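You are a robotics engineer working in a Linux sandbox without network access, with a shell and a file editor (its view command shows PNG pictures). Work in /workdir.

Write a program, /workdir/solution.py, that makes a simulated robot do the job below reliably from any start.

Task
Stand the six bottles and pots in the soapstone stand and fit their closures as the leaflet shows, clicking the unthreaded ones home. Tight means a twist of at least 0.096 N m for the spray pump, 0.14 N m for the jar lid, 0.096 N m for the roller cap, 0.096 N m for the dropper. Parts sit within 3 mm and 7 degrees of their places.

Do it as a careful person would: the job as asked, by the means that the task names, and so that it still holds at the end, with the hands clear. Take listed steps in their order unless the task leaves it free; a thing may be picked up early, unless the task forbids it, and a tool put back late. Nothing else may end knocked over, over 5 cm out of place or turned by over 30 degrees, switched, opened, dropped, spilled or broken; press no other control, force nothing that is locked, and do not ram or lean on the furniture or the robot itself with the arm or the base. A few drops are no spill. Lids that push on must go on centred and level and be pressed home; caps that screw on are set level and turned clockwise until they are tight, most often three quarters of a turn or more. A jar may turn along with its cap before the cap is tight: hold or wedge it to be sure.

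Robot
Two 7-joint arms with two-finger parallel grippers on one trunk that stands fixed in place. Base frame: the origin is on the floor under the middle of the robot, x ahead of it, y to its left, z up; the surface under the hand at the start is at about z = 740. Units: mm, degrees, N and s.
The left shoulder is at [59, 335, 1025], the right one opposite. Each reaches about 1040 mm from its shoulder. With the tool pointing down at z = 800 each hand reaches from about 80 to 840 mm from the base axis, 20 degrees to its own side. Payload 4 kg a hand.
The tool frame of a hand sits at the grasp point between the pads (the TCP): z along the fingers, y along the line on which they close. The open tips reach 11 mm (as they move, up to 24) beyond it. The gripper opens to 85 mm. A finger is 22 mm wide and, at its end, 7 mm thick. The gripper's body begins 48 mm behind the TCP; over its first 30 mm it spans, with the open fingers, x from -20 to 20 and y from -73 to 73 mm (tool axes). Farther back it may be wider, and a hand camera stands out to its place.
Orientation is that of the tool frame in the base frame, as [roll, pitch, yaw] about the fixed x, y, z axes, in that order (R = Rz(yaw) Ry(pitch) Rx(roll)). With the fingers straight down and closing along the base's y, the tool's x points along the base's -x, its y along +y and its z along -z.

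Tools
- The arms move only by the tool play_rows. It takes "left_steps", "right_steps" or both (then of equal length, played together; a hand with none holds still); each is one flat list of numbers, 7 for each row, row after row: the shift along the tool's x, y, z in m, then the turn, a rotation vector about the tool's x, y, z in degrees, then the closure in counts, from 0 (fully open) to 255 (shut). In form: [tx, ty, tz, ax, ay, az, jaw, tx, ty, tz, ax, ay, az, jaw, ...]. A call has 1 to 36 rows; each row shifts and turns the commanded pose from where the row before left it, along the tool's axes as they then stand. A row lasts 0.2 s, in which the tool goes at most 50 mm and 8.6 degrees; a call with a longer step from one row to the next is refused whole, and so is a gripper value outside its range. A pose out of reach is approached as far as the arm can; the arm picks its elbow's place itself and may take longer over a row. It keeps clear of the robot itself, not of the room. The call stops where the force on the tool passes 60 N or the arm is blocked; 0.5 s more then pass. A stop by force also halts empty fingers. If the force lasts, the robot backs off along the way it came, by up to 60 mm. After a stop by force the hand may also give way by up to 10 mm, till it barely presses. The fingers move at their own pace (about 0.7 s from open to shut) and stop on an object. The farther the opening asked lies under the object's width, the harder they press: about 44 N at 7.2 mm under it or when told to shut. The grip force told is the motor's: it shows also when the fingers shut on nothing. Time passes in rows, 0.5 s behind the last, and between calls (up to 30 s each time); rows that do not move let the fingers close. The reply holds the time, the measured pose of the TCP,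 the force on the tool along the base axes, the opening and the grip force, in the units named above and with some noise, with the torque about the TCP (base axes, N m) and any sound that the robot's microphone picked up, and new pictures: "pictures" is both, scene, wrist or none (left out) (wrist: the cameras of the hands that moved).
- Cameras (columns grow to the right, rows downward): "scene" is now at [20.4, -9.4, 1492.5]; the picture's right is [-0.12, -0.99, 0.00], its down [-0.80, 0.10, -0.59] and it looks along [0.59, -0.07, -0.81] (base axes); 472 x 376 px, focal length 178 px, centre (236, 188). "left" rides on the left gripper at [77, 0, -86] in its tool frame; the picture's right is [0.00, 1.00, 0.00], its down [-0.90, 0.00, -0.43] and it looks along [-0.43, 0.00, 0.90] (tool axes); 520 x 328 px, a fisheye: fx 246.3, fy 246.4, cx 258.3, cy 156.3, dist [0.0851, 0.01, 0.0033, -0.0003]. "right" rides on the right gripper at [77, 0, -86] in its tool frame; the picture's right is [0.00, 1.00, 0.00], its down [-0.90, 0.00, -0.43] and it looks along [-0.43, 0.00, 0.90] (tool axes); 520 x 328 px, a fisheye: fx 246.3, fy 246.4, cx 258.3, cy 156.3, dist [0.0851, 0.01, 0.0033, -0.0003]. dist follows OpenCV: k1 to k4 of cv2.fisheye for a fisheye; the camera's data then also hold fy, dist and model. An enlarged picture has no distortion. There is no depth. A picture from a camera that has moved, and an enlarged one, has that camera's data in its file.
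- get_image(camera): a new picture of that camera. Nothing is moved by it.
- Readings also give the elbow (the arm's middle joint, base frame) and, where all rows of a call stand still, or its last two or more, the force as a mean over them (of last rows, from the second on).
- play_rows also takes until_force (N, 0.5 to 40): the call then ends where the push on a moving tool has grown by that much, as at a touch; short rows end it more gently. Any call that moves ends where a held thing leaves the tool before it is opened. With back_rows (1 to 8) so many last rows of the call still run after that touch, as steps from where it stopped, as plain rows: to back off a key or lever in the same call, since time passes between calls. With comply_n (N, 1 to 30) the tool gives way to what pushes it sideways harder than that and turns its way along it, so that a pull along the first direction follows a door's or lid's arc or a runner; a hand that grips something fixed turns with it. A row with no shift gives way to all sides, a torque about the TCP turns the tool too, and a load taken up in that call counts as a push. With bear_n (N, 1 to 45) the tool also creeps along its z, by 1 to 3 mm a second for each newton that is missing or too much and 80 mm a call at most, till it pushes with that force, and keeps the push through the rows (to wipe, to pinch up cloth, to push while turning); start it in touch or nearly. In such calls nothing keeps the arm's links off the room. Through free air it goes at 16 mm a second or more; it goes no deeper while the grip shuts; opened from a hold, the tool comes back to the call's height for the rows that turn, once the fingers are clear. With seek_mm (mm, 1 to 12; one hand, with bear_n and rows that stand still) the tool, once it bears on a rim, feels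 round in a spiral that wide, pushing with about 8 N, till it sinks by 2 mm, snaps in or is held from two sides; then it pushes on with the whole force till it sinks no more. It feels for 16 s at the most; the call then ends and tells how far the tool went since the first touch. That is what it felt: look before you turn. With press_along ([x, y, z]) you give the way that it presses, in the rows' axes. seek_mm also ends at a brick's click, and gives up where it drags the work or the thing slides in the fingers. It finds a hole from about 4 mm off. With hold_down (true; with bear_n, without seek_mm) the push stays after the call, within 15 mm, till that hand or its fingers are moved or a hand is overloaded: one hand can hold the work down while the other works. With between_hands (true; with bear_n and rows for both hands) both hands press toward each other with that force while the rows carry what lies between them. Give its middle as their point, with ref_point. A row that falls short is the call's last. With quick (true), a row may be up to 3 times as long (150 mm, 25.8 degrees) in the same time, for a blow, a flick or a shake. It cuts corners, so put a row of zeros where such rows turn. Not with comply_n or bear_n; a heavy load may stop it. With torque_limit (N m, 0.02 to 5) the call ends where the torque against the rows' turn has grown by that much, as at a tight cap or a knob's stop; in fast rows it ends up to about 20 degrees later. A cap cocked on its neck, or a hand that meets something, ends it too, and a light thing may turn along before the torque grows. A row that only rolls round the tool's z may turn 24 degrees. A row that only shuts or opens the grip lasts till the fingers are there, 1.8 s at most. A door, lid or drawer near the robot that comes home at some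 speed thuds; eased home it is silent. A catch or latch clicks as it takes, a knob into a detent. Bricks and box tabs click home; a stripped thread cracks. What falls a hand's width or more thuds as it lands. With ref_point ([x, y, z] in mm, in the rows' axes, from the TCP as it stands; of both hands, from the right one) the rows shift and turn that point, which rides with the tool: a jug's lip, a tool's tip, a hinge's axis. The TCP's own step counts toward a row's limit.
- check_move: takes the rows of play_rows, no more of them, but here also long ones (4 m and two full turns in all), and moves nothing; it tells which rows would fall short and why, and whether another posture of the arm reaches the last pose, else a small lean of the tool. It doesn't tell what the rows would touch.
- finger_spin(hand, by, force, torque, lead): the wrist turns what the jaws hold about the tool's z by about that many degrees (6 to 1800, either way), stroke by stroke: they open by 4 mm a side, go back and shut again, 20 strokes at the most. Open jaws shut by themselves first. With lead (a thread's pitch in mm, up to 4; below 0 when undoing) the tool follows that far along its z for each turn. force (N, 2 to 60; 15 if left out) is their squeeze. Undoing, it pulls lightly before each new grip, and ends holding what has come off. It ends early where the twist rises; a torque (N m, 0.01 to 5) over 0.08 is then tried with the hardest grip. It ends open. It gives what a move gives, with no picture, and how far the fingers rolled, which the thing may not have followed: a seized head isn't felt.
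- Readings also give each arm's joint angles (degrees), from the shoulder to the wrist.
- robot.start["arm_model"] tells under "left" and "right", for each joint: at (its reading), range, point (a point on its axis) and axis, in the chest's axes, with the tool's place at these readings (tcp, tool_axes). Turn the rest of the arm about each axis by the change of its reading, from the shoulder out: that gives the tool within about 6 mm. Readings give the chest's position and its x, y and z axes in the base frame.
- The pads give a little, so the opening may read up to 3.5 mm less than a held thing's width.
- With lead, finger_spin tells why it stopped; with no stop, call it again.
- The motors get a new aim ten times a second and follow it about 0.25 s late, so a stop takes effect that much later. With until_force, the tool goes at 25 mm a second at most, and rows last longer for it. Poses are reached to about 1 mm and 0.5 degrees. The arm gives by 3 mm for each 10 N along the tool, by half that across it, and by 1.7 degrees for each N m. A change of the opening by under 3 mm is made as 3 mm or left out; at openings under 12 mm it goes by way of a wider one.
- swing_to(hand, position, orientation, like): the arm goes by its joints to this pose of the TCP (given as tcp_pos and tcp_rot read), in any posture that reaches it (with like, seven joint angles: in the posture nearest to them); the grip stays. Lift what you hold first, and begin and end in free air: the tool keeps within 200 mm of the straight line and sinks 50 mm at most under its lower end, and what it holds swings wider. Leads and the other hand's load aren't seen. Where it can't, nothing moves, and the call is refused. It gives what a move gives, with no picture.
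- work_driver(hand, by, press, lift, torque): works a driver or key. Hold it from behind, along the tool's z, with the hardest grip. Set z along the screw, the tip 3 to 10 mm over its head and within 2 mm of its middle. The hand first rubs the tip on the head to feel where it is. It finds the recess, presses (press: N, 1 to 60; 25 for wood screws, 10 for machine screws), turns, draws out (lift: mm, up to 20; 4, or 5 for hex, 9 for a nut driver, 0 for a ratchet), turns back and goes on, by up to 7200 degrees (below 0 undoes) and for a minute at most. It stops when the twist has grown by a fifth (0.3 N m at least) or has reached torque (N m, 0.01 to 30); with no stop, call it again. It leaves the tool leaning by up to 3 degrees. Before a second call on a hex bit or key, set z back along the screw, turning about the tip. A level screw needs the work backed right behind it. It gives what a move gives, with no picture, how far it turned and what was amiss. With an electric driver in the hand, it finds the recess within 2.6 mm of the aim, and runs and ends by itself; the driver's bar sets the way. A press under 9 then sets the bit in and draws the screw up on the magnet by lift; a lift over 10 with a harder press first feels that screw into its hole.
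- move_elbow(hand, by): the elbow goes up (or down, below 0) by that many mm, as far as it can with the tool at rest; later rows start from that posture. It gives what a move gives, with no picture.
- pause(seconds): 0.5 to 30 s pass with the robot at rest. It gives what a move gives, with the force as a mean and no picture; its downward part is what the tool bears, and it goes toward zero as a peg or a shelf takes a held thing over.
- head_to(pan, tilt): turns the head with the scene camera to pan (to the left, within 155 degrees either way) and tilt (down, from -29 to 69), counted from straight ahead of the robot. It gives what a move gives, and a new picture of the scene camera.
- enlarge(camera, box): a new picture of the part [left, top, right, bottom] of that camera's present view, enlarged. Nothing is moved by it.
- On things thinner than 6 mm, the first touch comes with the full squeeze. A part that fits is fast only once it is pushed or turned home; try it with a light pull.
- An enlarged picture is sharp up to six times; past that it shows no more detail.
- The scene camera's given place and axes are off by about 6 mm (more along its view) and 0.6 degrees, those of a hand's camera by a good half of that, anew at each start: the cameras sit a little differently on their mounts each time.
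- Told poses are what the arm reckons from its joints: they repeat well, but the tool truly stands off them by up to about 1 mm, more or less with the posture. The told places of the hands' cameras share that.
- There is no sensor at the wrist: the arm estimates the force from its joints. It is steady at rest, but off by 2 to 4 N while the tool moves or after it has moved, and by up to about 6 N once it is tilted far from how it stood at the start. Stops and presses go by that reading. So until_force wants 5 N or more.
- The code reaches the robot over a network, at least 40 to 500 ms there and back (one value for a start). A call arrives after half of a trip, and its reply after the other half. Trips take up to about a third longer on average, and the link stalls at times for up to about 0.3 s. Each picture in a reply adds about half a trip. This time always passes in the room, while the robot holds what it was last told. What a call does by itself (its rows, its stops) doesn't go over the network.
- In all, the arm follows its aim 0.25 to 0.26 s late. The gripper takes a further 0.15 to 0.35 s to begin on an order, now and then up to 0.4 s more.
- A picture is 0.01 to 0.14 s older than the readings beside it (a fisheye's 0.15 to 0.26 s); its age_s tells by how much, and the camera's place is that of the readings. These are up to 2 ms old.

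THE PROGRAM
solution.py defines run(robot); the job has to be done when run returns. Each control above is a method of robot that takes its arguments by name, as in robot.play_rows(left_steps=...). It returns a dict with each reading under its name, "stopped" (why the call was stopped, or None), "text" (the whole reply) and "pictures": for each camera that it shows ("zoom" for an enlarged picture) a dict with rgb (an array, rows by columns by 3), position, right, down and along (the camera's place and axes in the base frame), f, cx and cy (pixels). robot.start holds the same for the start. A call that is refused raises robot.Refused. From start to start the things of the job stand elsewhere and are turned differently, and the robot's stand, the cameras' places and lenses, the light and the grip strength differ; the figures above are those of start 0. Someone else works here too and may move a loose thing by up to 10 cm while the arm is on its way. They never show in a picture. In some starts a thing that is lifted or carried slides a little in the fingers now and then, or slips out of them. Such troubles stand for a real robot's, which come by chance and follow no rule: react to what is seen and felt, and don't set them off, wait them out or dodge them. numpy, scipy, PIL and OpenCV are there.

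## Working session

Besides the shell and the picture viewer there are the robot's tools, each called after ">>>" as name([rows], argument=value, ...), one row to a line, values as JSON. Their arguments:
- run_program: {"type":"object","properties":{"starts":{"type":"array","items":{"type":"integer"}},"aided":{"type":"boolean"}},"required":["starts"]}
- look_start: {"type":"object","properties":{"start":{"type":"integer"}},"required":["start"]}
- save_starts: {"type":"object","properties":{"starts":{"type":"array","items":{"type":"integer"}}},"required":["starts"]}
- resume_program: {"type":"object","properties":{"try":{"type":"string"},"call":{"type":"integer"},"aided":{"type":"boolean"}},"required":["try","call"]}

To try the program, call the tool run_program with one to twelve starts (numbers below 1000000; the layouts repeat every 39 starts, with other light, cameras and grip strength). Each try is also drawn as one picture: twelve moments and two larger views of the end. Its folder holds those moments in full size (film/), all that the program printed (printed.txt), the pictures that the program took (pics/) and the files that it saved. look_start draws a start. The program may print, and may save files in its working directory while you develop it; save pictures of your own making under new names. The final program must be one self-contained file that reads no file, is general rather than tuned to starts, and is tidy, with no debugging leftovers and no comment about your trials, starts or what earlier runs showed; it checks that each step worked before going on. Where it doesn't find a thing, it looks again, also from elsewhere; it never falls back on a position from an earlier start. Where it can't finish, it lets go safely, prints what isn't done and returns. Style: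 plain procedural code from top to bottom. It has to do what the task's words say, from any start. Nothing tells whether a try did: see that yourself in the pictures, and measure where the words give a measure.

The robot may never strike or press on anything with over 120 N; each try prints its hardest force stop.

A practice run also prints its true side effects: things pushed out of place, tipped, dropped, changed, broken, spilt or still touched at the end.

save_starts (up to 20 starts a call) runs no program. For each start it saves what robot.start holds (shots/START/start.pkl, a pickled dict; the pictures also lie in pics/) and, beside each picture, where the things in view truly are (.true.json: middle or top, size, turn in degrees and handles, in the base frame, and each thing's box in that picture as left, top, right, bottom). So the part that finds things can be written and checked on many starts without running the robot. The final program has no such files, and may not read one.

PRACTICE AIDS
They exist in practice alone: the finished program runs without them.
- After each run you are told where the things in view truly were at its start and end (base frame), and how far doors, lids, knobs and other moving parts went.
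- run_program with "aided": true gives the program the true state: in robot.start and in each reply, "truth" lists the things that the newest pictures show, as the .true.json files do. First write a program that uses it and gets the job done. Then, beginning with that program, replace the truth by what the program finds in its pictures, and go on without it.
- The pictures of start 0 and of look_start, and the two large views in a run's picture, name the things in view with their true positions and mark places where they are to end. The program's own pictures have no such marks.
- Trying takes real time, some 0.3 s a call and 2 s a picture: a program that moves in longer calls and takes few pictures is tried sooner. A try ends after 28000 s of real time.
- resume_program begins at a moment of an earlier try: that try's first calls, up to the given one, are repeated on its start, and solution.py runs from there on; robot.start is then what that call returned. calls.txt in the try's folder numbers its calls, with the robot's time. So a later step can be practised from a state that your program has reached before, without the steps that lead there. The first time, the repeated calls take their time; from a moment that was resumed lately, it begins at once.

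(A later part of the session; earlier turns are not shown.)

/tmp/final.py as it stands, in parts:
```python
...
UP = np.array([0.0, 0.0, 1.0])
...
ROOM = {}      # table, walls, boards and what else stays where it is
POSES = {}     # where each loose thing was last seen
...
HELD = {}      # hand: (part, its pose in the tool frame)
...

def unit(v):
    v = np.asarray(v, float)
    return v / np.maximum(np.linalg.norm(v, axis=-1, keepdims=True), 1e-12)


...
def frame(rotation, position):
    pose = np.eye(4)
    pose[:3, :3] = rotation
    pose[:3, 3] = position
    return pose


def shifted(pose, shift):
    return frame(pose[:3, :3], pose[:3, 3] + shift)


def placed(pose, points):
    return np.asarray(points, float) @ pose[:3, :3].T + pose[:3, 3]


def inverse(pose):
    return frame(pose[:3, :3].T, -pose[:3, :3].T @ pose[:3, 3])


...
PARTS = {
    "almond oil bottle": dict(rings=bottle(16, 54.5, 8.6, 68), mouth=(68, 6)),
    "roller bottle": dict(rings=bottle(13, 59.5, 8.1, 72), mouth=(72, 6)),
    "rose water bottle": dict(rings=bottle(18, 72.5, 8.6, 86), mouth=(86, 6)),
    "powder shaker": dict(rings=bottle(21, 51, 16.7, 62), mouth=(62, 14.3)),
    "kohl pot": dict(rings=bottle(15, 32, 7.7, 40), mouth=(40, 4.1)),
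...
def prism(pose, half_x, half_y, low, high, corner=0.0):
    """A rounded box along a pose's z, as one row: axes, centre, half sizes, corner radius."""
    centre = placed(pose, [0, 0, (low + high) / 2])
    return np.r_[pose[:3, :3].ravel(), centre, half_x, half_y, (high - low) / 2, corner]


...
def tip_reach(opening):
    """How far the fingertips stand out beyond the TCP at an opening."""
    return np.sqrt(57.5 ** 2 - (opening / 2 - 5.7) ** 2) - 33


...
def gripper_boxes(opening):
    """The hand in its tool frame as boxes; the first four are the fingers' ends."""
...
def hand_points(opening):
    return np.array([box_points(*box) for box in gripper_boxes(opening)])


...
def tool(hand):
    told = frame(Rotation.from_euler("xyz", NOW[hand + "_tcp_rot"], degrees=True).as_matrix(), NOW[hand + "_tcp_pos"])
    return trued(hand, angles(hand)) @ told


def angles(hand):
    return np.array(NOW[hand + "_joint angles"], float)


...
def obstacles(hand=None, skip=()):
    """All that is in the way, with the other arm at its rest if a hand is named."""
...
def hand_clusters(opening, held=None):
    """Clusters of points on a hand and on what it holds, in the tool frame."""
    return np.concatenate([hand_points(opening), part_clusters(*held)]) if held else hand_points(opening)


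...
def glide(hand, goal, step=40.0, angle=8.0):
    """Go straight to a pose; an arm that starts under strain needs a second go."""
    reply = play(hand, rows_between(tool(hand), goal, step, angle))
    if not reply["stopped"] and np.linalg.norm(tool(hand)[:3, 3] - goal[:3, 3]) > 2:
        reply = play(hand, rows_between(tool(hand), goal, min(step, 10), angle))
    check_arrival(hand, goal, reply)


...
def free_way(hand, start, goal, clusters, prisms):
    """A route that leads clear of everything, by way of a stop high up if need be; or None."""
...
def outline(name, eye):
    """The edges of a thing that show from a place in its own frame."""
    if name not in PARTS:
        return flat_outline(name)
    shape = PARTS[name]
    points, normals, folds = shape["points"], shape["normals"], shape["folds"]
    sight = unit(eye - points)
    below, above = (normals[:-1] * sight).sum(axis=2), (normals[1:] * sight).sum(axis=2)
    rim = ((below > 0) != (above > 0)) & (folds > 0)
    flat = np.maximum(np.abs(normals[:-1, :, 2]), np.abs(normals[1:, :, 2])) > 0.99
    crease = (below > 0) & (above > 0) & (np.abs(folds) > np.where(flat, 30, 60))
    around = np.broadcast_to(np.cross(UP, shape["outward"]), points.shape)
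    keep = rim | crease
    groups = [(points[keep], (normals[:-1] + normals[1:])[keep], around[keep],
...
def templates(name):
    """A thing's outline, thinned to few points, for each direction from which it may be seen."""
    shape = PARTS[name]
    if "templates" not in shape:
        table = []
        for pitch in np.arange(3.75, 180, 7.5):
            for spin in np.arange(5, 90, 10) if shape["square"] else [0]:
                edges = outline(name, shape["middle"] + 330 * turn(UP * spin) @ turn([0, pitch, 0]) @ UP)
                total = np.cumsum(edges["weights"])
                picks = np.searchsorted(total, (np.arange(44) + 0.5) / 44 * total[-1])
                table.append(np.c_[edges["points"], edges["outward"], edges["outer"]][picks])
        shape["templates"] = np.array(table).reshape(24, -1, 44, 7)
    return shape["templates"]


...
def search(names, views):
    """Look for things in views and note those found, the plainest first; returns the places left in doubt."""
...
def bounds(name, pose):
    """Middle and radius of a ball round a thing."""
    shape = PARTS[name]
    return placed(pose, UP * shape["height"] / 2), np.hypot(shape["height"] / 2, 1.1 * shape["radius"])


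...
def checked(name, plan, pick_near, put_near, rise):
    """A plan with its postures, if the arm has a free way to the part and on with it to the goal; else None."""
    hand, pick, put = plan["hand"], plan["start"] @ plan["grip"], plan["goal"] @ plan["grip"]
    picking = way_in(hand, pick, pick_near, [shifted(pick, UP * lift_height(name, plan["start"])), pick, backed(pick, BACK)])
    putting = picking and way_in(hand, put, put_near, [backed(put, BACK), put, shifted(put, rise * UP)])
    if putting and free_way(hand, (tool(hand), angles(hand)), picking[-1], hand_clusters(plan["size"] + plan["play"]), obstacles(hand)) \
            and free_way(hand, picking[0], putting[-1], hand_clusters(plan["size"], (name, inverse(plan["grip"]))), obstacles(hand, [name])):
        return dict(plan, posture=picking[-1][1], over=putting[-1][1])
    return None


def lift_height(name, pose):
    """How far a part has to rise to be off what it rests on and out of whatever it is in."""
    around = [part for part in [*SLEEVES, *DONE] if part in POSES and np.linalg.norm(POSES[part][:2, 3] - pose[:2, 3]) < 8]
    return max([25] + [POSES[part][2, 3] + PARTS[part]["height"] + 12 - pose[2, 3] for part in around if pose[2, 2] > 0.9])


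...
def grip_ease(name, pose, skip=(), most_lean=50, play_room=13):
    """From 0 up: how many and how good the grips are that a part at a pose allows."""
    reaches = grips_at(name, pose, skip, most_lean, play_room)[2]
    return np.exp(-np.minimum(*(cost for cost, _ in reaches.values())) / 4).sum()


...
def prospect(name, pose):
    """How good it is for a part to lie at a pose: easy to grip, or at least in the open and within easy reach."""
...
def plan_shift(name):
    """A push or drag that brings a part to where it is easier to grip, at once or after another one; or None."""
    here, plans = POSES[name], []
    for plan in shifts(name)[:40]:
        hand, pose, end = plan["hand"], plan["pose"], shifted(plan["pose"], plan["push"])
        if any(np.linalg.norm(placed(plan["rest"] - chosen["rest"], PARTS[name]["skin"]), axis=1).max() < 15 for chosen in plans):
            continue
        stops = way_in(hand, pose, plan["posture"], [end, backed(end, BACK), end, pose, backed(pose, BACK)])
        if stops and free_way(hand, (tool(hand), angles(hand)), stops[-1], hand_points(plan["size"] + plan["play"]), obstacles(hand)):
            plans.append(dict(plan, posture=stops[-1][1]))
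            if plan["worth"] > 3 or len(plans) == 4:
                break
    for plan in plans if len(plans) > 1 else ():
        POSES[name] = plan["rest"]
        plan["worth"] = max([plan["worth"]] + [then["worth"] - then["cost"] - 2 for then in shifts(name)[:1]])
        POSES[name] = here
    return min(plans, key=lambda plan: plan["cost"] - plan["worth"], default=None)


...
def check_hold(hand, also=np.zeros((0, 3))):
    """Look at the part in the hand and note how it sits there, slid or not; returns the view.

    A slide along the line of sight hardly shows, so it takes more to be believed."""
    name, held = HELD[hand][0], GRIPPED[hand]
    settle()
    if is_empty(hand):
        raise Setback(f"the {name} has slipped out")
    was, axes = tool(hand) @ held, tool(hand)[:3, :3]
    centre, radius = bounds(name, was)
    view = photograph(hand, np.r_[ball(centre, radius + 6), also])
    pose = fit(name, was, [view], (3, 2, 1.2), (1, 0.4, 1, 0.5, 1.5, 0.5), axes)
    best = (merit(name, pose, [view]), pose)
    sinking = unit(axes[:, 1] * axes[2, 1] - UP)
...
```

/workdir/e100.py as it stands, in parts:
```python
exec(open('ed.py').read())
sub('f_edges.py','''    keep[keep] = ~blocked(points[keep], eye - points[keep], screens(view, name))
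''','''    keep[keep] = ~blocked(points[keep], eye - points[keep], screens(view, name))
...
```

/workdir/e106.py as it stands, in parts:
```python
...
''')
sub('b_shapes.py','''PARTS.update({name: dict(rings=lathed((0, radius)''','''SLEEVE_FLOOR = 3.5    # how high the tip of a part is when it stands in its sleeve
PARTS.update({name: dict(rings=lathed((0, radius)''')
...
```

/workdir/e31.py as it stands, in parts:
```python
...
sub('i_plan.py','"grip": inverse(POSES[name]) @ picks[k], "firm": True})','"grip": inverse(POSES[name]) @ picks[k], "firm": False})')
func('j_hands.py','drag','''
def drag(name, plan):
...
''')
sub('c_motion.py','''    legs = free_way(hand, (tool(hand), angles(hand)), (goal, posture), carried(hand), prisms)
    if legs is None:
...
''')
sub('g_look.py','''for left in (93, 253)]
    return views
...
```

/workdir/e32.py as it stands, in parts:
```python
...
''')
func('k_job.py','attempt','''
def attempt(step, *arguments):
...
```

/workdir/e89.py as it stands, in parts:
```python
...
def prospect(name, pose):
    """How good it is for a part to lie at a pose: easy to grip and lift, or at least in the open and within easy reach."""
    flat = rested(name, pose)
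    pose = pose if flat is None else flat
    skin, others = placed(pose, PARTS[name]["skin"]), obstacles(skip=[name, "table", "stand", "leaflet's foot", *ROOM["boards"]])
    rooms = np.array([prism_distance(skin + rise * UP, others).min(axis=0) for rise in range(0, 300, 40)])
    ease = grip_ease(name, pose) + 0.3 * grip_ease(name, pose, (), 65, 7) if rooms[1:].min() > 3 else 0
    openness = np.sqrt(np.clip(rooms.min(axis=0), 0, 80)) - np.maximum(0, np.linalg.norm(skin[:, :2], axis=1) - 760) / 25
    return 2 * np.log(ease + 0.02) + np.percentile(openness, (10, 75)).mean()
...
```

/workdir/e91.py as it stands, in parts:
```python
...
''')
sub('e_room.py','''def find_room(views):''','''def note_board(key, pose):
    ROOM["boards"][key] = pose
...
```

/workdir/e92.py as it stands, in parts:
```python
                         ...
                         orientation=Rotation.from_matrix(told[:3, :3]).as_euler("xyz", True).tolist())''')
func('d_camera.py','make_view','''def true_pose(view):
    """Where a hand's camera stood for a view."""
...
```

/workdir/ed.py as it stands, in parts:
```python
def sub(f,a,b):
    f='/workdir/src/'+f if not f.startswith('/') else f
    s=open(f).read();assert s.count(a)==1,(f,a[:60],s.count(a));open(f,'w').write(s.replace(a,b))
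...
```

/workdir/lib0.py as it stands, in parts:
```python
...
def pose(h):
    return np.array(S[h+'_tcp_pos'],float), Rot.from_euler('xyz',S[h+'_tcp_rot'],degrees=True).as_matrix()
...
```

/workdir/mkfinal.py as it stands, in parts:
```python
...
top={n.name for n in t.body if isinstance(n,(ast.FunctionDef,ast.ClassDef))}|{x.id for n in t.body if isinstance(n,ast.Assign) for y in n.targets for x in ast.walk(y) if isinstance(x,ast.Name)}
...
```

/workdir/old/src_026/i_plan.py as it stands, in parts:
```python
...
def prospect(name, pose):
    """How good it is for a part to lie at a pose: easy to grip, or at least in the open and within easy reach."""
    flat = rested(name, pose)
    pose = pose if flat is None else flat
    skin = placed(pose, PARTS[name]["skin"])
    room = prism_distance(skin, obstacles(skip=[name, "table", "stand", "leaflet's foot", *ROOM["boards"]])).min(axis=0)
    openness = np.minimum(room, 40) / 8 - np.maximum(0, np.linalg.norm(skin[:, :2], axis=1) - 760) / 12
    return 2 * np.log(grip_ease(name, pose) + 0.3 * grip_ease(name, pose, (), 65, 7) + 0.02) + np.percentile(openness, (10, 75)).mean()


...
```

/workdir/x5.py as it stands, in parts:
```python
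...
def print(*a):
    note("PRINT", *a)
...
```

```bash
cd /workdir && ls old | head -30; for f in runs/0*_start*/solution.py; do r=$(echo $f | cut -c6-8); echo "$r $(grep -c '0, 0, 0, 0, 0, -' $f)"; done | sort -u | tr '\n' ';'; echo; f=$(grep -l '0, 0, 0, 0, 0, -' runs/0*_start*/solution.py | head -1); echo $f; sed -n '/^def screw/,/^def /p' $f; grep -n "screwed jar lid" runs/031_start194/notes.txt; grep -E "^(13[0-9][0-9]|14[0-9][0-9]) " runs/031_start194/trace.txt | grep -A6 fing | cut -c1-230 | tail -12
```

```text
src_011
src_021
src_024
src_026
src_027
src_030
src_031
004 0;005 0;006 0;007 0;008 0;009 0;010 0;011 0;012 0;013 0;014 1;015 1;016 1;017 1;018 1;019 1;020 1;021 1;022 1;023 1;024 1;025 1;026 1;027 1;028 1;029 1;030 1;031 1;
runs/014_start0/solution.py
def screw(name):
    """Turn a closure that sits on its neck until it is tight; if it jams while still high, undo it."""
    size, pitch = 2 * PARTS[name]["radius"], 3
    low, high = GRIPS[name][0]
    start = POSES[name][2, 3]
    hand, pose, posture, stroke = plan_upright(name, start + max(low + 4.5, high - 16), size, 120)
    engage(hand)
    set_jaws(hand, size + 12)
    travel(hand, backed(pose, BACK), posture)
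    if feel(hand, pose, 9) and np.linalg.norm((tool(hand) - pose)[:3, 3]) > 3:
        raise Setback(f"the fingers met something on the way to the {name}")
    turned = stops = 0
    while stops < 2 and turned < 1500:
        reply = call("finger_spin", hand=hand, by=stroke, lead=pitch, force=15, torque=1.8 * SEATS[name][2])
        turned += reply["fingers rolled"]
        stops = stops + 1 if reply["stopped"] else 0
        note("  spin", reply["fingers rolled"], reply["strokes"], (inverse(pose) @ tool(hand))[:3, 3], (reply["stopped"] or "")[:30])
        sunk = np.clip(turned / 360 * pitch, 0, max(start - home(name)[2, 3], 0))
        back = shifted(pose, -UP * sunk)
        play(hand, rows_between(tool(hand), back, 10, 8))
    note("screwed", name, turned, stops)
    if stops:
        squeeze(hand, size)
        play(hand, [[0, 0, 0, 0, 0, -2]] * 2)
        set_jaws(hand, size + 12)
    glide(hand, backed(tool(hand), BACK), 15)
    if not stops:
        raise Setback(f"the {name} does not get tight")


def install(name):
376:1390 2656s v329 screwed jar lid 454.00 2
1384 2618.3 play l  [602.6  19.8 802. ] F[-2.6 -0.7 -1.2] w62.4/62 g0.0 J[ 32.  56.   6.  62.  -5.  62. -56.]  
1385 2624.8 fing l {'by': 50} [602.8  20.2 801.8] F[-0.3  1.  -0.8] w73.2/62 g0.2 J[ 27.  56.  -6.  62.   6.  63. -12.]  fingers rolled: 50.0 / strokes: 1
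1386 2627.1 play l  [601.7  19.6 802.6] F[-1.8 -0.3 -0.1] w62.4/62 g0.1 J[ 33.  55.   6.  64.  -6.  61. -56.]  
1387 2640.2 fing l {'by': 50} [600.6  19.4 803.2] F[-1.   1.9  0.8] w73.2/62 g0.1 J[ 32.  55.   4.  64.  -3.  61. -47.]  fingers rolled: 2.0 / strokes: 2
1388 2641.8 play l  [602.7  19.9 802.2] F[-2.  -0.3 -0.1] w62.4/62 g0.0 J[ 32.  56.   6.  62.  -6.  62. -56.]  
1389 2654.6 fing l {'by': 50} [602.3  20.  802.4] F[-0.8 -0.6  0.2] w73.2/62 g0.0 J[ 32.  56.   4.  62.  -4.  62. -50.]  fingers rolled: 2.0 / strokes: 2
1390 2656.0 play l  [602.3  20.  802.6] F[-0.8  0.1 -0.5] w62.4/62 g0.0 J[ 32.  56.   6.  62.  -6.  62. -56.]  
1391 2657.1 play l  [602.4  19.9 802.7] F[-0.8  0.  -0.4] w50.0/46 g16.3 J[ 32.  56.   6.  62.  -6.  62. -56.]  
1392 2658.2 play l  [602.3  19.9 802.8] F[-1.   0.3  0.6] w50.0/46 g20.8 J[ 33.  56.   7.  62.  -7.  62. -60.]  
1393 2659.7 play l  [602.3  19.9 802.8] F[-0.7  0.6  0.6] w62.1/62 g0.1 J[ 33.  56.   7.  62.  -7.  62. -60.]  
1394 2661.2 play l  [602.7  20.6 847.6] F[-0.8  1.7 -0.9] w62.1/62 g0.0 J[ 33.  53.   8.  60.  -6.  68. -60.]  
1395 2663.4 play l  [593.   15.1 905.7] F[ 1.2  0.  -0.8] w62.1/62 g0.2 J[ 33.  48.   7.  58.  -5.  74. -57.]  
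```

```bash
cd /workdir && grep -n "screwed" runs/031_start194/notes.txt; cat > solution.py <<'E'
import numpy as np
def run(robot):
    s=robot.start
    hand=min(("left","right"),key=lambda h:s[h+"_tcp_pos"][2])
    print(hand,s[hand+"_tcp_pos"],s[hand+"_gripper_width"])
    def go(a,j=255): return robot.play_rows(**{hand+"_steps":[0,0,0,0,0,a,j]+[0,0,0,0,0,0,j]*2})
    robot.play_rows(**{hand+"_steps":[0,0,0,0,0,0,255]})
    r=go(0);m0=r[hand+"_moment"][2];print("rest",r[hand+"_moment"],r[hand+"_gripper_width"])
    out=[]
    for k in range(44):
        r=go(-0.5);out.append(round(r[hand+"_moment"][2]-m0,3))
    print(out);print(r[hand+"_tcp_rot"],s[hand+"_tcp_rot"])
E
```

```text
156:775 1417s v214 screwed spray pump 724.00 2
265:1085 2001s v274 screwed roller cap 724.00 2
309:1227 2316s v303 screwed dropper 724.00 2
376:1390 2656s v329 screwed jar lid 454.00 2
```

>>> resume_program(try="031_start194", call=1393)

```text
start 194: the program ran to its end; ended at 2721 s after 46 calls; force stops 0; side effects: set lid is still touched; picture: runs/032_start194/film.png
truly, at the start (base frame, mm): soapstone stand middle [633.0, -62.0, 751.0], turned -90.0 degrees; rose water bottle middle [878.0, 160.0, 761.0], turned 73.0 degrees; roller bottle middle [488.0, 333.0, 776.0], turned 72.0 degrees; almond oil bottle middle [699.0, -393.0, 784.0], turned 124.0 degrees; cream jar middle [691.0, 364.0, 767.0], turned 17.0 degrees; kohl pot middle [795.0, -344.0, 770.0], turned 96.0 degrees; powder shaker middle [585.0, -473.0, 781.0], turned 84.0 degrees; inner disc middle [606.0, 217.0, 757.0], turned -25.0 degrees; spray pump middle [724.0, 216.0, 762.0], turned -41.0 degrees; spray nozzle middle [799.0, 282.0, 757.0], turned -174.0 degrees; spray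 cap middle [765.0, -140.0, 753.0], turned -112.0 degrees; jar lid middle [743.0, -41.0, 752.0], turned -83.0 degrees; roller ball insert middle [531.0, 236.0, 758.0], turned 32.0 degrees; roller cap middle [545.0, 153.0, 762.0], turned 112.0 degrees; dropper middle [726.0, -474.0, 763.0], turned -15.0 degrees; sifter middle [469.0, -370.0, 747.0], turned 22.0 degrees
truly, at the end (base frame, mm): soapstone stand middle [633.0, -62.0, 751.0], turned -90.0 degrees; rose water bottle middle [671.0, 21.0, 793.0], turned -90.0 degrees; roller bottle middle [670.0, -62.0, 786.0], turned -90.0 degrees; almond oil bottle middle [670.0, -144.0, 784.0], turned -90.0 degrees; cream jar middle [602.0, 20.0, 767.0], turned 4.0 degrees; kohl pot middle [603.0, -62.0, 770.0], turned -90.0 degrees; powder shaker middle [602.0, -144.0, 781.0], turned -90.0 degrees; inner disc middle [602.0, 20.0, 787.0], turned -20.0 degrees; spray pump middle [671.0, 21.0, 808.0], turned 75.0 degrees; spray nozzle middle [671.0, 21.0, 855.0], turned 140.0 degrees; spray cap middle [671.0, 21.0, 853.0], turned -91.0 degrees; jar lid middle [602.0, 20.0, 787.0], turned -134.0 degrees; roller ball insert middle [670.0, -62.0, 826.0], turned 163.0 degrees; roller cap middle [670.0, -62.0, 826.0], turned -166.0 degrees; dropper middle [670.0, -144.0, 804.0], turned 126.0 degrees; sifter middle [469.0, -370.0, 747.0], turned 22.0 degrees
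left [602.7, 19.3, 804.3] 62.1
rest [0.04, -0.01, 0.12] 50.0
[0.01, -0.01, -0.06, -0.11, -0.23, -0.19, -0.27, -0.27, -0.27, -0.26, -0.22, -0.23, -0.26, -0.19, -0.22, -0.21, -0.24, -0.24, -0.23, -0.26, -0.25, -0.24, -0.26, -0.23, -0.21, -0.21, -0.18, -0.15, -0.14, -0.17, -0.16, -0.09, -0.16, -0.16, -0.16, -0.21, -0.2, -0.14, -0.15, -0.07, -0.09, -0.06, -0.07, -0.07]
[-179.9, -0.1, 55.3] [180.0, -0.1, 34.0]
```

>>> resume_program(try="031_start194", call=778)

```text
start 194: the program ran to its end; ended at 1481 s after 46 calls; force stops 0; side effects: set pump is still touched; picture: runs/033_start194/film.png
truly, at the start (base frame, mm): soapstone stand middle [633.0, -62.0, 751.0], turned -90.0 degrees; rose water bottle middle [878.0, 160.0, 761.0], turned 73.0 degrees; roller bottle middle [488.0, 333.0, 776.0], turned 72.0 degrees; almond oil bottle middle [699.0, -393.0, 784.0], turned 124.0 degrees; cream jar middle [691.0, 364.0, 767.0], turned 17.0 degrees; kohl pot middle [795.0, -344.0, 770.0], turned 96.0 degrees; powder shaker middle [585.0, -473.0, 781.0], turned 84.0 degrees; inner disc middle [606.0, 217.0, 757.0], turned -25.0 degrees; spray pump middle [724.0, 216.0, 762.0], turned -41.0 degrees; spray nozzle middle [799.0, 282.0, 757.0], turned -174.0 degrees; spray cap middle [765.0, -140.0, 753.0], turned -112.0 degrees; jar lid middle [743.0, -41.0, 752.0], turned -83.0 degrees; roller ball insert middle [531.0, 236.0, 758.0], turned 32.0 degrees; roller cap middle [545.0, 153.0, 762.0], turned 112.0 degrees; dropper middle [726.0, -474.0, 763.0], turned -15.0 degrees; sifter middle [469.0, -370.0, 747.0], turned 22.0 degrees
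truly, at the end (base frame, mm): soapstone stand middle [633.0, -62.0, 751.0], turned -90.0 degrees; rose water bottle middle [670.0, 20.0, 793.0], turned -84.0 degrees; roller bottle middle [670.0, -61.0, 786.0], turned -90.0 degrees; almond oil bottle middle [671.0, -144.0, 784.0], turned -91.0 degrees; cream jar middle [603.0, 20.0, 767.0], turned 0.0 degrees; kohl pot middle [603.0, -62.0, 770.0], turned -90.0 degrees; powder shaker middle [601.0, -144.0, 781.0], turned -90.0 degrees; inner disc middle [606.0, 217.0, 757.0], turned -25.0 degrees; spray pump middle [670.0, 20.0, 808.0], turned 97.0 degrees; spray nozzle middle [799.0, 282.0, 757.0], turned -174.0 degrees; spray cap middle [765.0, -140.0, 753.0], turned -112.0 degrees; jar lid middle [743.0, -41.0, 752.0], turned -83.0 degrees; roller ball insert middle [531.0, 236.0, 758.0], turned 32.0 degrees; roller cap middle [545.0, 153.0, 762.0], turned 112.0 degrees; dropper middle [706.0, -456.0, 763.0], turned 160.0 degrees; sifter middle [469.0, -370.0, 747.0], turned 22.0 degrees
left [670.9, 20.1, 853.4] 38.1
rest [0.12, -0.02, 0.2] 25.7
[0.02, 0.02, -0.01, 0.02, 0.08, 0.08, 0.05, 0.04, -0.01, -0.11, -0.16, -0.17, -0.19, -0.18, -0.15, -0.15, -0.12, -0.12, -0.15, -0.15, -0.15, -0.17, -0.16, -0.15, -0.16, -0.17, -0.17, -0.19, -0.17, -0.19, -0.18, -0.15, -0.13, -0.13, -0.17, -0.17, -0.14, -0.16, 0.01, -0.05, -0.07, -0.08, -0.05, -0.09]
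[-179.9, 0.0, 25.8] [179.9, -0.1, 4.1]
```

```bash
cd /workdir && awk 'length>128 {print FILENAME":"FNR": "$0}' src/*.py | grep -v "note(" ; tail -12 src/a_kin.py; python - <<'E'
import ast
t=ast.parse(open('/tmp/final.py').read())
print([ (f.name,f.end_lineno-f.lineno) for f in t.body if isinstance(f,ast.FunctionDef) and not ast.get_docstring(f)])
E
```

```text
src/g_find.py:11:         view["hues"] = cv2.resize((1000 * np.dstack(layers)).astype(np.int16), None, fx=0.5, fy=0.5, interpolation=cv2.INTER_AREA)
src/h_track.py:58:     patch = np.stack(np.broadcast_arrays(np.linspace(-0.5, 0.5, 30) * half, -half, np.linspace(0.56, 0.86, 20)[:, None] * top), axis=-1)
src/h_track.py:167:         agreed = sighted is not None and pose is not None and np.linalg.norm(bounds(name, sighted)[0] - bounds(name, pose)[0]) < 5
src/i_plan.py:22:             for tilt in (0, 180, *[side * tilt for tilt in (10, 20, 30, 40, 50, 60, 75, 90, 105, 118, 132, 150) for side in (1, -1)]):
src/i_plan.py:118:     if putting and free_way(hand, (tool(hand), angles(hand)), picking[-1], hand_clusters(plan["size"] + plan["play"]), obstacles(hand)) \
src/i_plan.py:119:             and free_way(hand, picking[0], putting[-1], hand_clusters(plan["size"], (name, inverse(plan["grip"]))), obstacles(hand, [name])):
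src/i_plan.py:151:             pick_cost, put_cost = pick_cost.reshape(len(starts), -1), put_cost.reshape(len(goals), -1) + np.reshape(extra, (-1, 1))
src/i_plan.py:155:                 options.append((total[k], hand, k, start, goal, pick_joints[start * len(grips) + k], put_joints[goal * len(grips) + k]))
src/i_plan.py:190:     return np.array([frame(rotation, place - (rotation @ shape["middle"]) * [1, 1, 0] - UP * (shape["skin"] @ rotation[2]).min())
src/i_plan.py:238:     poses = np.array([frame(rotation, tip - 80 * way - rotation[:, 2] * tip_reach(0) * [1, 1, 0] - UP * (ends @ rotation[2]).min())
src/i_plan.py:267:         prisms = np.r_[others, [prism(shifted(start, share * push + 1.5 * UP) @ box[0], *box[1:]) for box in gripper_boxes(0)[:4]]]
src/i_plan.py:286:     skin, others = placed(pose, PARTS[name]["skin"]), obstacles(skip=[name, "table", "stand", "leaflet's foot", *ROOM["boards"]])
src/i_plan.py:289:     return 2 * np.log(grip_ease(name, pose) + 0.3 * grip_ease(name, pose, (), 65, 7) + 0.02) + np.percentile(openness, (10, 75)).mean()
src/i_plan.py:309:                         options.append({"cost": price / 2 + (aside != 0) + length / 20, "worth": prospect(name, rest), "hand": hand,
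src/i_plan.py:310:                                         "pose": pose, "posture": near, "push": way * length, "rest": rest, "size": 0, "play": 0})
src/i_plan.py:328:                     options.append({"cost": price / 4 + length / 30, "worth": prospect(name, rest), "hand": hand, "pose": picks[k],
src/i_plan.py:345:         if any(np.linalg.norm(placed(plan["rest"] - chosen["rest"], PARTS[name]["skin"]), axis=1).max() < 15 for chosen in plans):
src/i_plan.py:348:         if stops and free_way(hand, (tool(hand), angles(hand)), stops[-1], hand_points(plan["size"] + plan["play"]), obstacles(hand)):

def tool_poses(hand, joints):
    tcp, tool = forward(hand, joints)[2:]
    poses = np.tile(np.eye(4), (len(joints), 1, 1))
    poses[:, :3, :3], poses[:, :3, 3] = tool, tcp
    return poses


def trued(hand, joints):
    """What takes a pose that the arm tells at some joint readings to the true one, its joints' zeros being a little off."""
    told, true = tool_poses(hand, np.array([joints, joints + ARMS[hand]["zeros"]]))
    return true @ inverse(told)
[('unit', 2), ('frame', 4), ('shifted', 1), ('placed', 1), ('inverse', 1), ('angle_between', 1), ('turn_between', 1), ('learn_arms', 9), ('tool_poses', 4), ('part_prisms', 13), ('box_points', 4), ('hand_points', 1), ('call', 8), ('tool', 2), ('angles', 1), ('width', 1), ('force_on', 1), ('other', 1), ('towel_rounds', 1), ('part_clusters', 3), ('carried', 1), ('arm_gaps', 4), ('rows_between', 2), ('check_arrival', 3), ('set_jaws', 2), ('joint_line', 3), ('camera_pose', 2), ('learn_cameras', 5), ('make_view', 6), ('project', 2), ('inside', 1), ('snap', 1), ('settle', 1), ('ball', 1), ('blobs', 3), ('block', 2), ('note_board', 2), ('square_edges', 4), ('is_over', 1), ('corners', 1), ('level', 1), ('seen_board', 1), ('begin', 12),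 ('backed', 1), ('lean_of', 1), ('lift', 2), ('park', 3), ('base_of', 1), ('height_left', 2), ('run', 14)]
```

```bash
cd /workdir && cat > e33.py <<'E'
exec(open('ed.py').read())
import re
def pre(f,text):
    s=open('src/'+f).read();open('src/'+f,'w').write(text+s)
def head(f,title):
    s=open('src/'+f).read();assert s.startswith('\n\n');open('src/'+f,'w').write('\n\n# ---- '+title+' ----\n\n'+s[2:])
def doc(f,name,text):
    s=open('src/'+f).read();m=re.search(r'^def '+name+r'\(.*\):\n',s,re.M);assert m,name
    open('src/'+f,'w').write(s[:m.end()]+'    """'+text+'"""\n'+s[m.end():])
pre('a_kin.py','''"""Stand six bottles and pots in the soapstone stand and fit their closures in the leaflet's order.

The head camera finds the table and the stand; the hands' cameras are calibrated on the stand and find each part by its
colour and outline. Part by part, the program then looks closely, plans a grip (standing the part up or moving it into
the open first if need be), lowers it into its place by feel, presses it till it clicks or screws it till it is tight,
and looks whether it sits right. After a setback it frees the hands, looks again and tries anew.

Poses are 4 x 4 matrices in the base frame; units are mm, degrees and N. A part's z runs from its foot to its top.
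"""
''')
sub('a_kin.py','def unit(v):','# ---- Geometry and the arms\' kinematics ----\n\ndef unit(v):')
for f,t in (('b_shapes.py','The shapes of the things and of the hand'),('c_motion.py','Moving the arms'),('d_camera.py','The cameras'),
            ('e_room.py','The room, by the head camera'),('f_edges.py','Fitting outlines to pictures'),('g_find.py','Finding things in pictures'),
            ('g_look.py','Looking over the table'),('h_track.py','Keeping track of things'),('i_plan.py','Planning grips, moves and pushes'),
            ('j_hands.py','Taking, carrying and letting go'),('k_job.py','The job')): head(f,t)
for f,n,t in (('a_kin.py','learn_arms',"Note each arm's joint axes in the base frame."),
  ('b_shapes.py','part_prisms','A few prisms that enclose a thing at a pose.'),
  ('c_motion.py','call','Use one of the robot\'s controls, noting its readings and any click.'),
  ('c_motion.py','arm_gaps','How far the arm keeps from the larger prisms in each posture.'),
  ('d_camera.py','learn_cameras',"Note each hand camera's lens and told place on the hand."),
  ('d_camera.py','make_view',"A picture with its camera's pose and, for a hand's camera, the state of that hand."),
  ('g_look.py','begin','Take in what the robot tells of itself; the room counts as blocked until it has been seen.'),
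  ('j_hands.py','park','Put a part down somewhere else.'),
  ('k_job.py','base_of','The bottle or pot that a part belongs to.'),
  ('k_job.py','height_left','How high the part in the hand still is over its place.'),
  ('k_job.py','run','Fit all parts in their order; one that fails again and again is tried once more at the end.')): doc(f,n,t)
sub('g_find.py','''        view["hues"] = cv2.resize((1000 * np.dstack(layers)).astype(np.int16), None, fx=0.5, fy=0.5, interpolation=cv2.INTER_AREA)''',
'''        view["hues"] = cv2.resize((1000 * np.dstack(layers)).astype(np.int16), None, fx=0.5, fy=0.5,
                                  interpolation=cv2.INTER_AREA)''')
sub('h_track.py','''    patch = np.stack(np.broadcast_arrays(np.linspace(-0.5, 0.5, 30) * half, -half, np.linspace(0.56, 0.86, 20)[:, None] * top), axis=-1)''',
'''    across, upward = np.linspace(-0.5, 0.5, 30) * half, np.linspace(0.56, 0.86, 20)[:, None] * top
    patch = np.stack(np.broadcast_arrays(across, -half, upward), axis=-1)''')
sub('h_track.py','''pose is not None and np.linalg.norm(bounds(name, sighted)''','''pose is not None and \\
            np.linalg.norm(bounds(name, sighted)''')
sub('i_plan.py','''            for tilt in (0, 180, *[side * tilt for tilt in (10, 20, 30, 40, 50, 60, 75, 90, 105, 118, 132, 150) for side in (1, -1)]):''',
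'''            for tilt in (0, 180, *[side * slant for slant in slants for side in (1, -1)]):''')
sub('i_plan.py','''        table = []
        for rank''','''        table, slants = [], (10, 20, 30, 40, 50, 60, 75, 90, 105, 118, 132, 150)
        for rank''')
sub('i_plan.py','''    if putting and free_way(hand, (tool(hand), angles(hand)), picking[-1], hand_clusters(plan["size"] + plan["play"]), obstacles(hand)) \\
            and free_way(hand, picking[0], putting[-1], hand_clusters(plan["size"], (name, inverse(plan["grip"]))), obstacles(hand, [name])):''',
'''    empty, laden = hand_clusters(plan["size"] + plan["play"]), hand_clusters(plan["size"], (name, inverse(plan["grip"])))
    if putting and free_way(hand, (tool(hand), angles(hand)), picking[-1], empty, obstacles(hand)) \\
            and free_way(hand, picking[0], putting[-1], laden, obstacles(hand, [name])):''')
sub('i_plan.py','''            pick_cost, put_cost = pick_cost.reshape(len(starts), -1), put_cost.reshape(len(goals), -1) + np.reshape(extra, (-1, 1))''',
'''            pick_cost = pick_cost.reshape(len(starts), -1)
            put_cost = put_cost.reshape(len(goals), -1) + np.reshape(extra, (-1, 1))''')
sub('i_plan.py','''options.append((total[k], hand, k, start, goal, pick_joints[start * len(grips) + k], put_joints[goal * len(grips) + k]))''',
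'''options.append((total[k], hand, k, start, goal,
                                pick_joints[start * len(grips) + k], put_joints[goal * len(grips) + k]))''')
sub('i_plan.py','''    shape = PARTS[name]
    return np.array([frame(rotation, place - (rotation @ shape["middle"]) * [1, 1, 0] - UP * (shape["skin"] @ rotation[2]).min())''',
'''    middle, skin = PARTS[name]["middle"], PARTS[name]["skin"]
    return np.array([frame(rotation, place - (rotation @ middle) * [1, 1, 0] - UP * (skin @ rotation[2]).min())''')
sub('i_plan.py','''* tip_reach(0) * [1, 1, 0] - UP * (ends @ rotation[2]).min())''','''* tip_reach(0) * [1, 1, 0]
                            - UP * (ends @ rotation[2]).min())''')
sub('i_plan.py','''        prisms = np.r_[others, [prism(shifted(start, share * push + 1.5 * UP) @ box[0], *box[1:]) for box in gripper_boxes(0)[:4]]]''',
'''        fingers = shifted(start, share * push + 1.5 * UP)
        prisms = np.r_[others, [prism(fingers @ box[0], *box[1:]) for box in gripper_boxes(0)[:4]]]''')
sub('i_plan.py','''    skin, others = placed(pose, PARTS[name]["skin"]), obstacles(skip=[name, "table", "stand", "leaflet's foot", *ROOM["boards"]])''',
'''    skin = placed(pose, PARTS[name]["skin"])
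    others = obstacles(skip=[name, "table", "stand", "leaflet's foot", *ROOM["boards"]])''')
sub('i_plan.py','''    return 2 * np.log(grip_ease(name, pose) + 0.3 * grip_ease(name, pose, (), 65, 7) + 0.02) + np.percentile(openness, (10, 75)).mean()''',
'''    ease = grip_ease(name, pose) + 0.3 * grip_ease(name, pose, (), 65, 7)
    return 2 * np.log(ease + 0.02) + np.percentile(openness, (10, 75)).mean()''')
sub('i_plan.py','''"worth": prospect(name, rest), "hand": hand,
                                        "pose": pose, "posture": near, "push": way * length, "rest": rest, "size": 0, "play": 0})''',
'''"worth": prospect(name, rest),
                                        "hand": hand, "pose": pose, "posture": near, "push": way * length, "rest": rest,
                                        "size": 0, "play": 0})''')
sub('i_plan.py','''"worth": prospect(name, rest), "hand": hand, "pose": picks[k],
                                    "posture": near, "push": steps[-1], "rest": rest, "size": sizes[k], "play": 5,
                                    "start": POSES[name], "grip": inverse(POSES[name]) @ picks[k], "firm": False})''',
'''"worth": prospect(name, rest), "hand": hand,
                                    "pose": picks[k], "posture": near, "push": steps[-1], "rest": rest, "size": sizes[k],
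                                    "play": 5, "start": POSES[name], "grip": inverse(POSES[name]) @ picks[k], "firm": False})''')
sub('i_plan.py','''    here, plans = POSES[name], []
    for plan in shifts''','''    here, skin, plans = POSES[name], PARTS[name]["skin"], []
    for plan in shifts''')
sub('i_plan.py','''placed(plan["rest"] - chosen["rest"], PARTS[name]["skin"])''','''placed(plan["rest"] - chosen["rest"], skin)''')
sub('i_plan.py','''        if stops and free_way(hand, (tool(hand), angles(hand)), stops[-1], hand_points(plan["size"] + plan["play"]), obstacles(hand)):''',
'''        fingers = hand_points(plan["size"] + plan["play"])
        if stops and free_way(hand, (tool(hand), angles(hand)), stops[-1], fingers, obstacles(hand)):''')
sub('i_plan.py','def lift_height(name, pose):','def lift_height(pose):')
sub('i_plan.py','lift_height(name, plan["start"])','lift_height(plan["start"])')
sub('i_plan.py','"""How far a part has to rise','"""How far a part at a pose has to rise')
sub('j_hands.py','''    name, held = HELD[hand]
    glide(hand, shifted(tool(hand), UP * lift_height(name, tool(hand) @ held)), 10)''','''    glide(hand, shifted(tool(hand), UP * lift_height(tool(hand) @ HELD[hand][1])), 10)''')
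E
python e33.py && python mkfinal.py /tmp/final.py && timeout 550 ./par.sh fake.py 38 18 2>&1 | tail -8 | cut -c1-200; grep -n -i -E "trial|start [0-9]|run [0-9]|debug|truth|pickle|open\(|earlier" /tmp/final.py | cut -c1-140; sed -n '/^def lower/,/^def press/p' /tmp/final.py
```

```text
unused top: []
2738 lines; longest 128
  File "/workdir/fake.py", line 46, in setup
    found(s);ROOM['berths']={};JAWS.update(left=85,right=85)
    ~~~~~^^^
  File "<string>", line 74, in found
FileNotFoundError: [Errno 2] No such file or directory: '/workdir/found/38.pkl'
== 18 120s swings 111
   rose water bo: l c2 w36 pl13 0>0 z34 ; r c7 w36 pl13 40>50 z24 ; l c2 w36 pl13 10>10 z25
   kohl stick:  ; nudge r [12. 16.  0.] lean 18 size 0 ; r c8 w14 pl13 22>28 z40 ; r c11 w14 pl13 50>40 z33
1389:            if all(np.linalg.norm(place - earlier) > 7 for earlier in spots[name]):
1719:        if all(np.linalg.norm(bounds(name, pose)[0] - bounds(name, earlier)[0]) > 10 for _, earlier in tried):
def lower(hand, name):
    """Let the part in the hand down into its pocket or onto its neck until it bears; a plug feels round for its hole.

    A threaded closure that is on its neck at all is left there, since it might take the bottle along if lifted."""
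    enough = 4.5 if name in POINTED else 5.5 if name in POCKETS else 8.5
    threaded = name in SEATS and SEATS[name][2] > 0
    for force in (7, 11, 15):
        look_at_seat(hand, name)
        if height_left(hand) > entry(name) + 3 or force > 7:
            feel(hand, aim(hand, min(entry(name) + 5, height_left(hand))), 14, 5)
        if height_left(hand) > 32 and feel(hand, aim(hand, 24), force, 3) < 1.5:
            look_at_seat(hand, name)
        feel(hand, aim(hand, -5), force, 1.5)
        if enough < height_left(hand) < (22 if threaded else 10 if name in POINTED else 0):
            seek = {} if threaded else {"seek_mm": 5}
            play(hand, [np.zeros(6)] * 2, bear_n=force + 2, press_along=(-tool(hand)[2, :3]).tolist(), **seek)
        if height_left(hand) < (12 if threaded and force == 15 else enough):
            return
        glide(hand, shifted(tool(hand), UP * 7), 5)
    raise Setback(f"the {name} does not go in")


def press(hand, name, depth, more=0.0):
```

```bash
cd /workdir && python mkfinal.py final_a.py && cp final_a.py solution.py && cp -r src old/src_034 && sed -n 1,50p solution.py
```

```text
unused top: []
2738 lines; longest 128
"""Stand six bottles and pots in the soapstone stand and fit their closures in the leaflet's order.

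The head camera finds the table and the stand; the hands' cameras are calibrated on the stand and find each part by its
colour and outline. Part by part, the program then looks closely, plans a grip (standing the part up or moving it into
the open first if need be), lowers it into its place by feel, presses it till it clicks or screws it till it is tight,
and looks whether it sits right. After a setback it frees the hands, looks again and tries anew.

Poses are 4 x 4 matrices in the base frame; units are mm, degrees and N. A part's z runs from its foot to its top.
"""
import itertools

import cv2
import numpy as np
from scipy import ndimage, optimize
from scipy.spatial.transform import Rotation

HANDS = ("left", "right")
UP = np.array([0.0, 0.0, 1.0])
TABLE = 740.0
SHELF = 1530.0   # the arms stay under the height of the wall shelf
BACK = 45.0    # how far from a grip the hand comes and goes along its fingers
REST = {"left": [250, 325, 1120], "right": [280, -540, 1080]}
LINK = {}      # the robot, and whether it has lately heard a click
NOW = {}       # its newest readings
ARMS = {}      # joint axes of each arm
CAMERAS = {}   # lens, mount and measured correction of each hand's camera
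ROOM = {}      # table, walls, boards and what else stays where it is
POSES = {}     # where each loose thing was last seen
LAST = {}      # the pose in which each lost thing was last known
SNAGS = []     # tool poses at which a grip went wrong
HELD = {}      # hand: (part, its pose in the tool frame)
GRIPPED = {}   # hand: that pose when the jaws closed on the part, or after it last slid
TAKEN = {}     # hand: where that part was picked up
DONE = []      # parts that are in their places
FAST = []      # closures that have clicked home or got tight
PUSHED = []    # parts that have had a second push, once for each
RECENT = []    # the views whose colours are kept at hand
JAWS = {}      # hand: opening asked for


class Setback(Exception):
    """A step did not go as planned."""


TROUBLES = (Setback, ValueError, LookupError, ArithmeticError, cv2.error)   # also pictures that nothing can be reckoned from


# ---- Geometry and the arms' kinematics ----

def unit(v):
```

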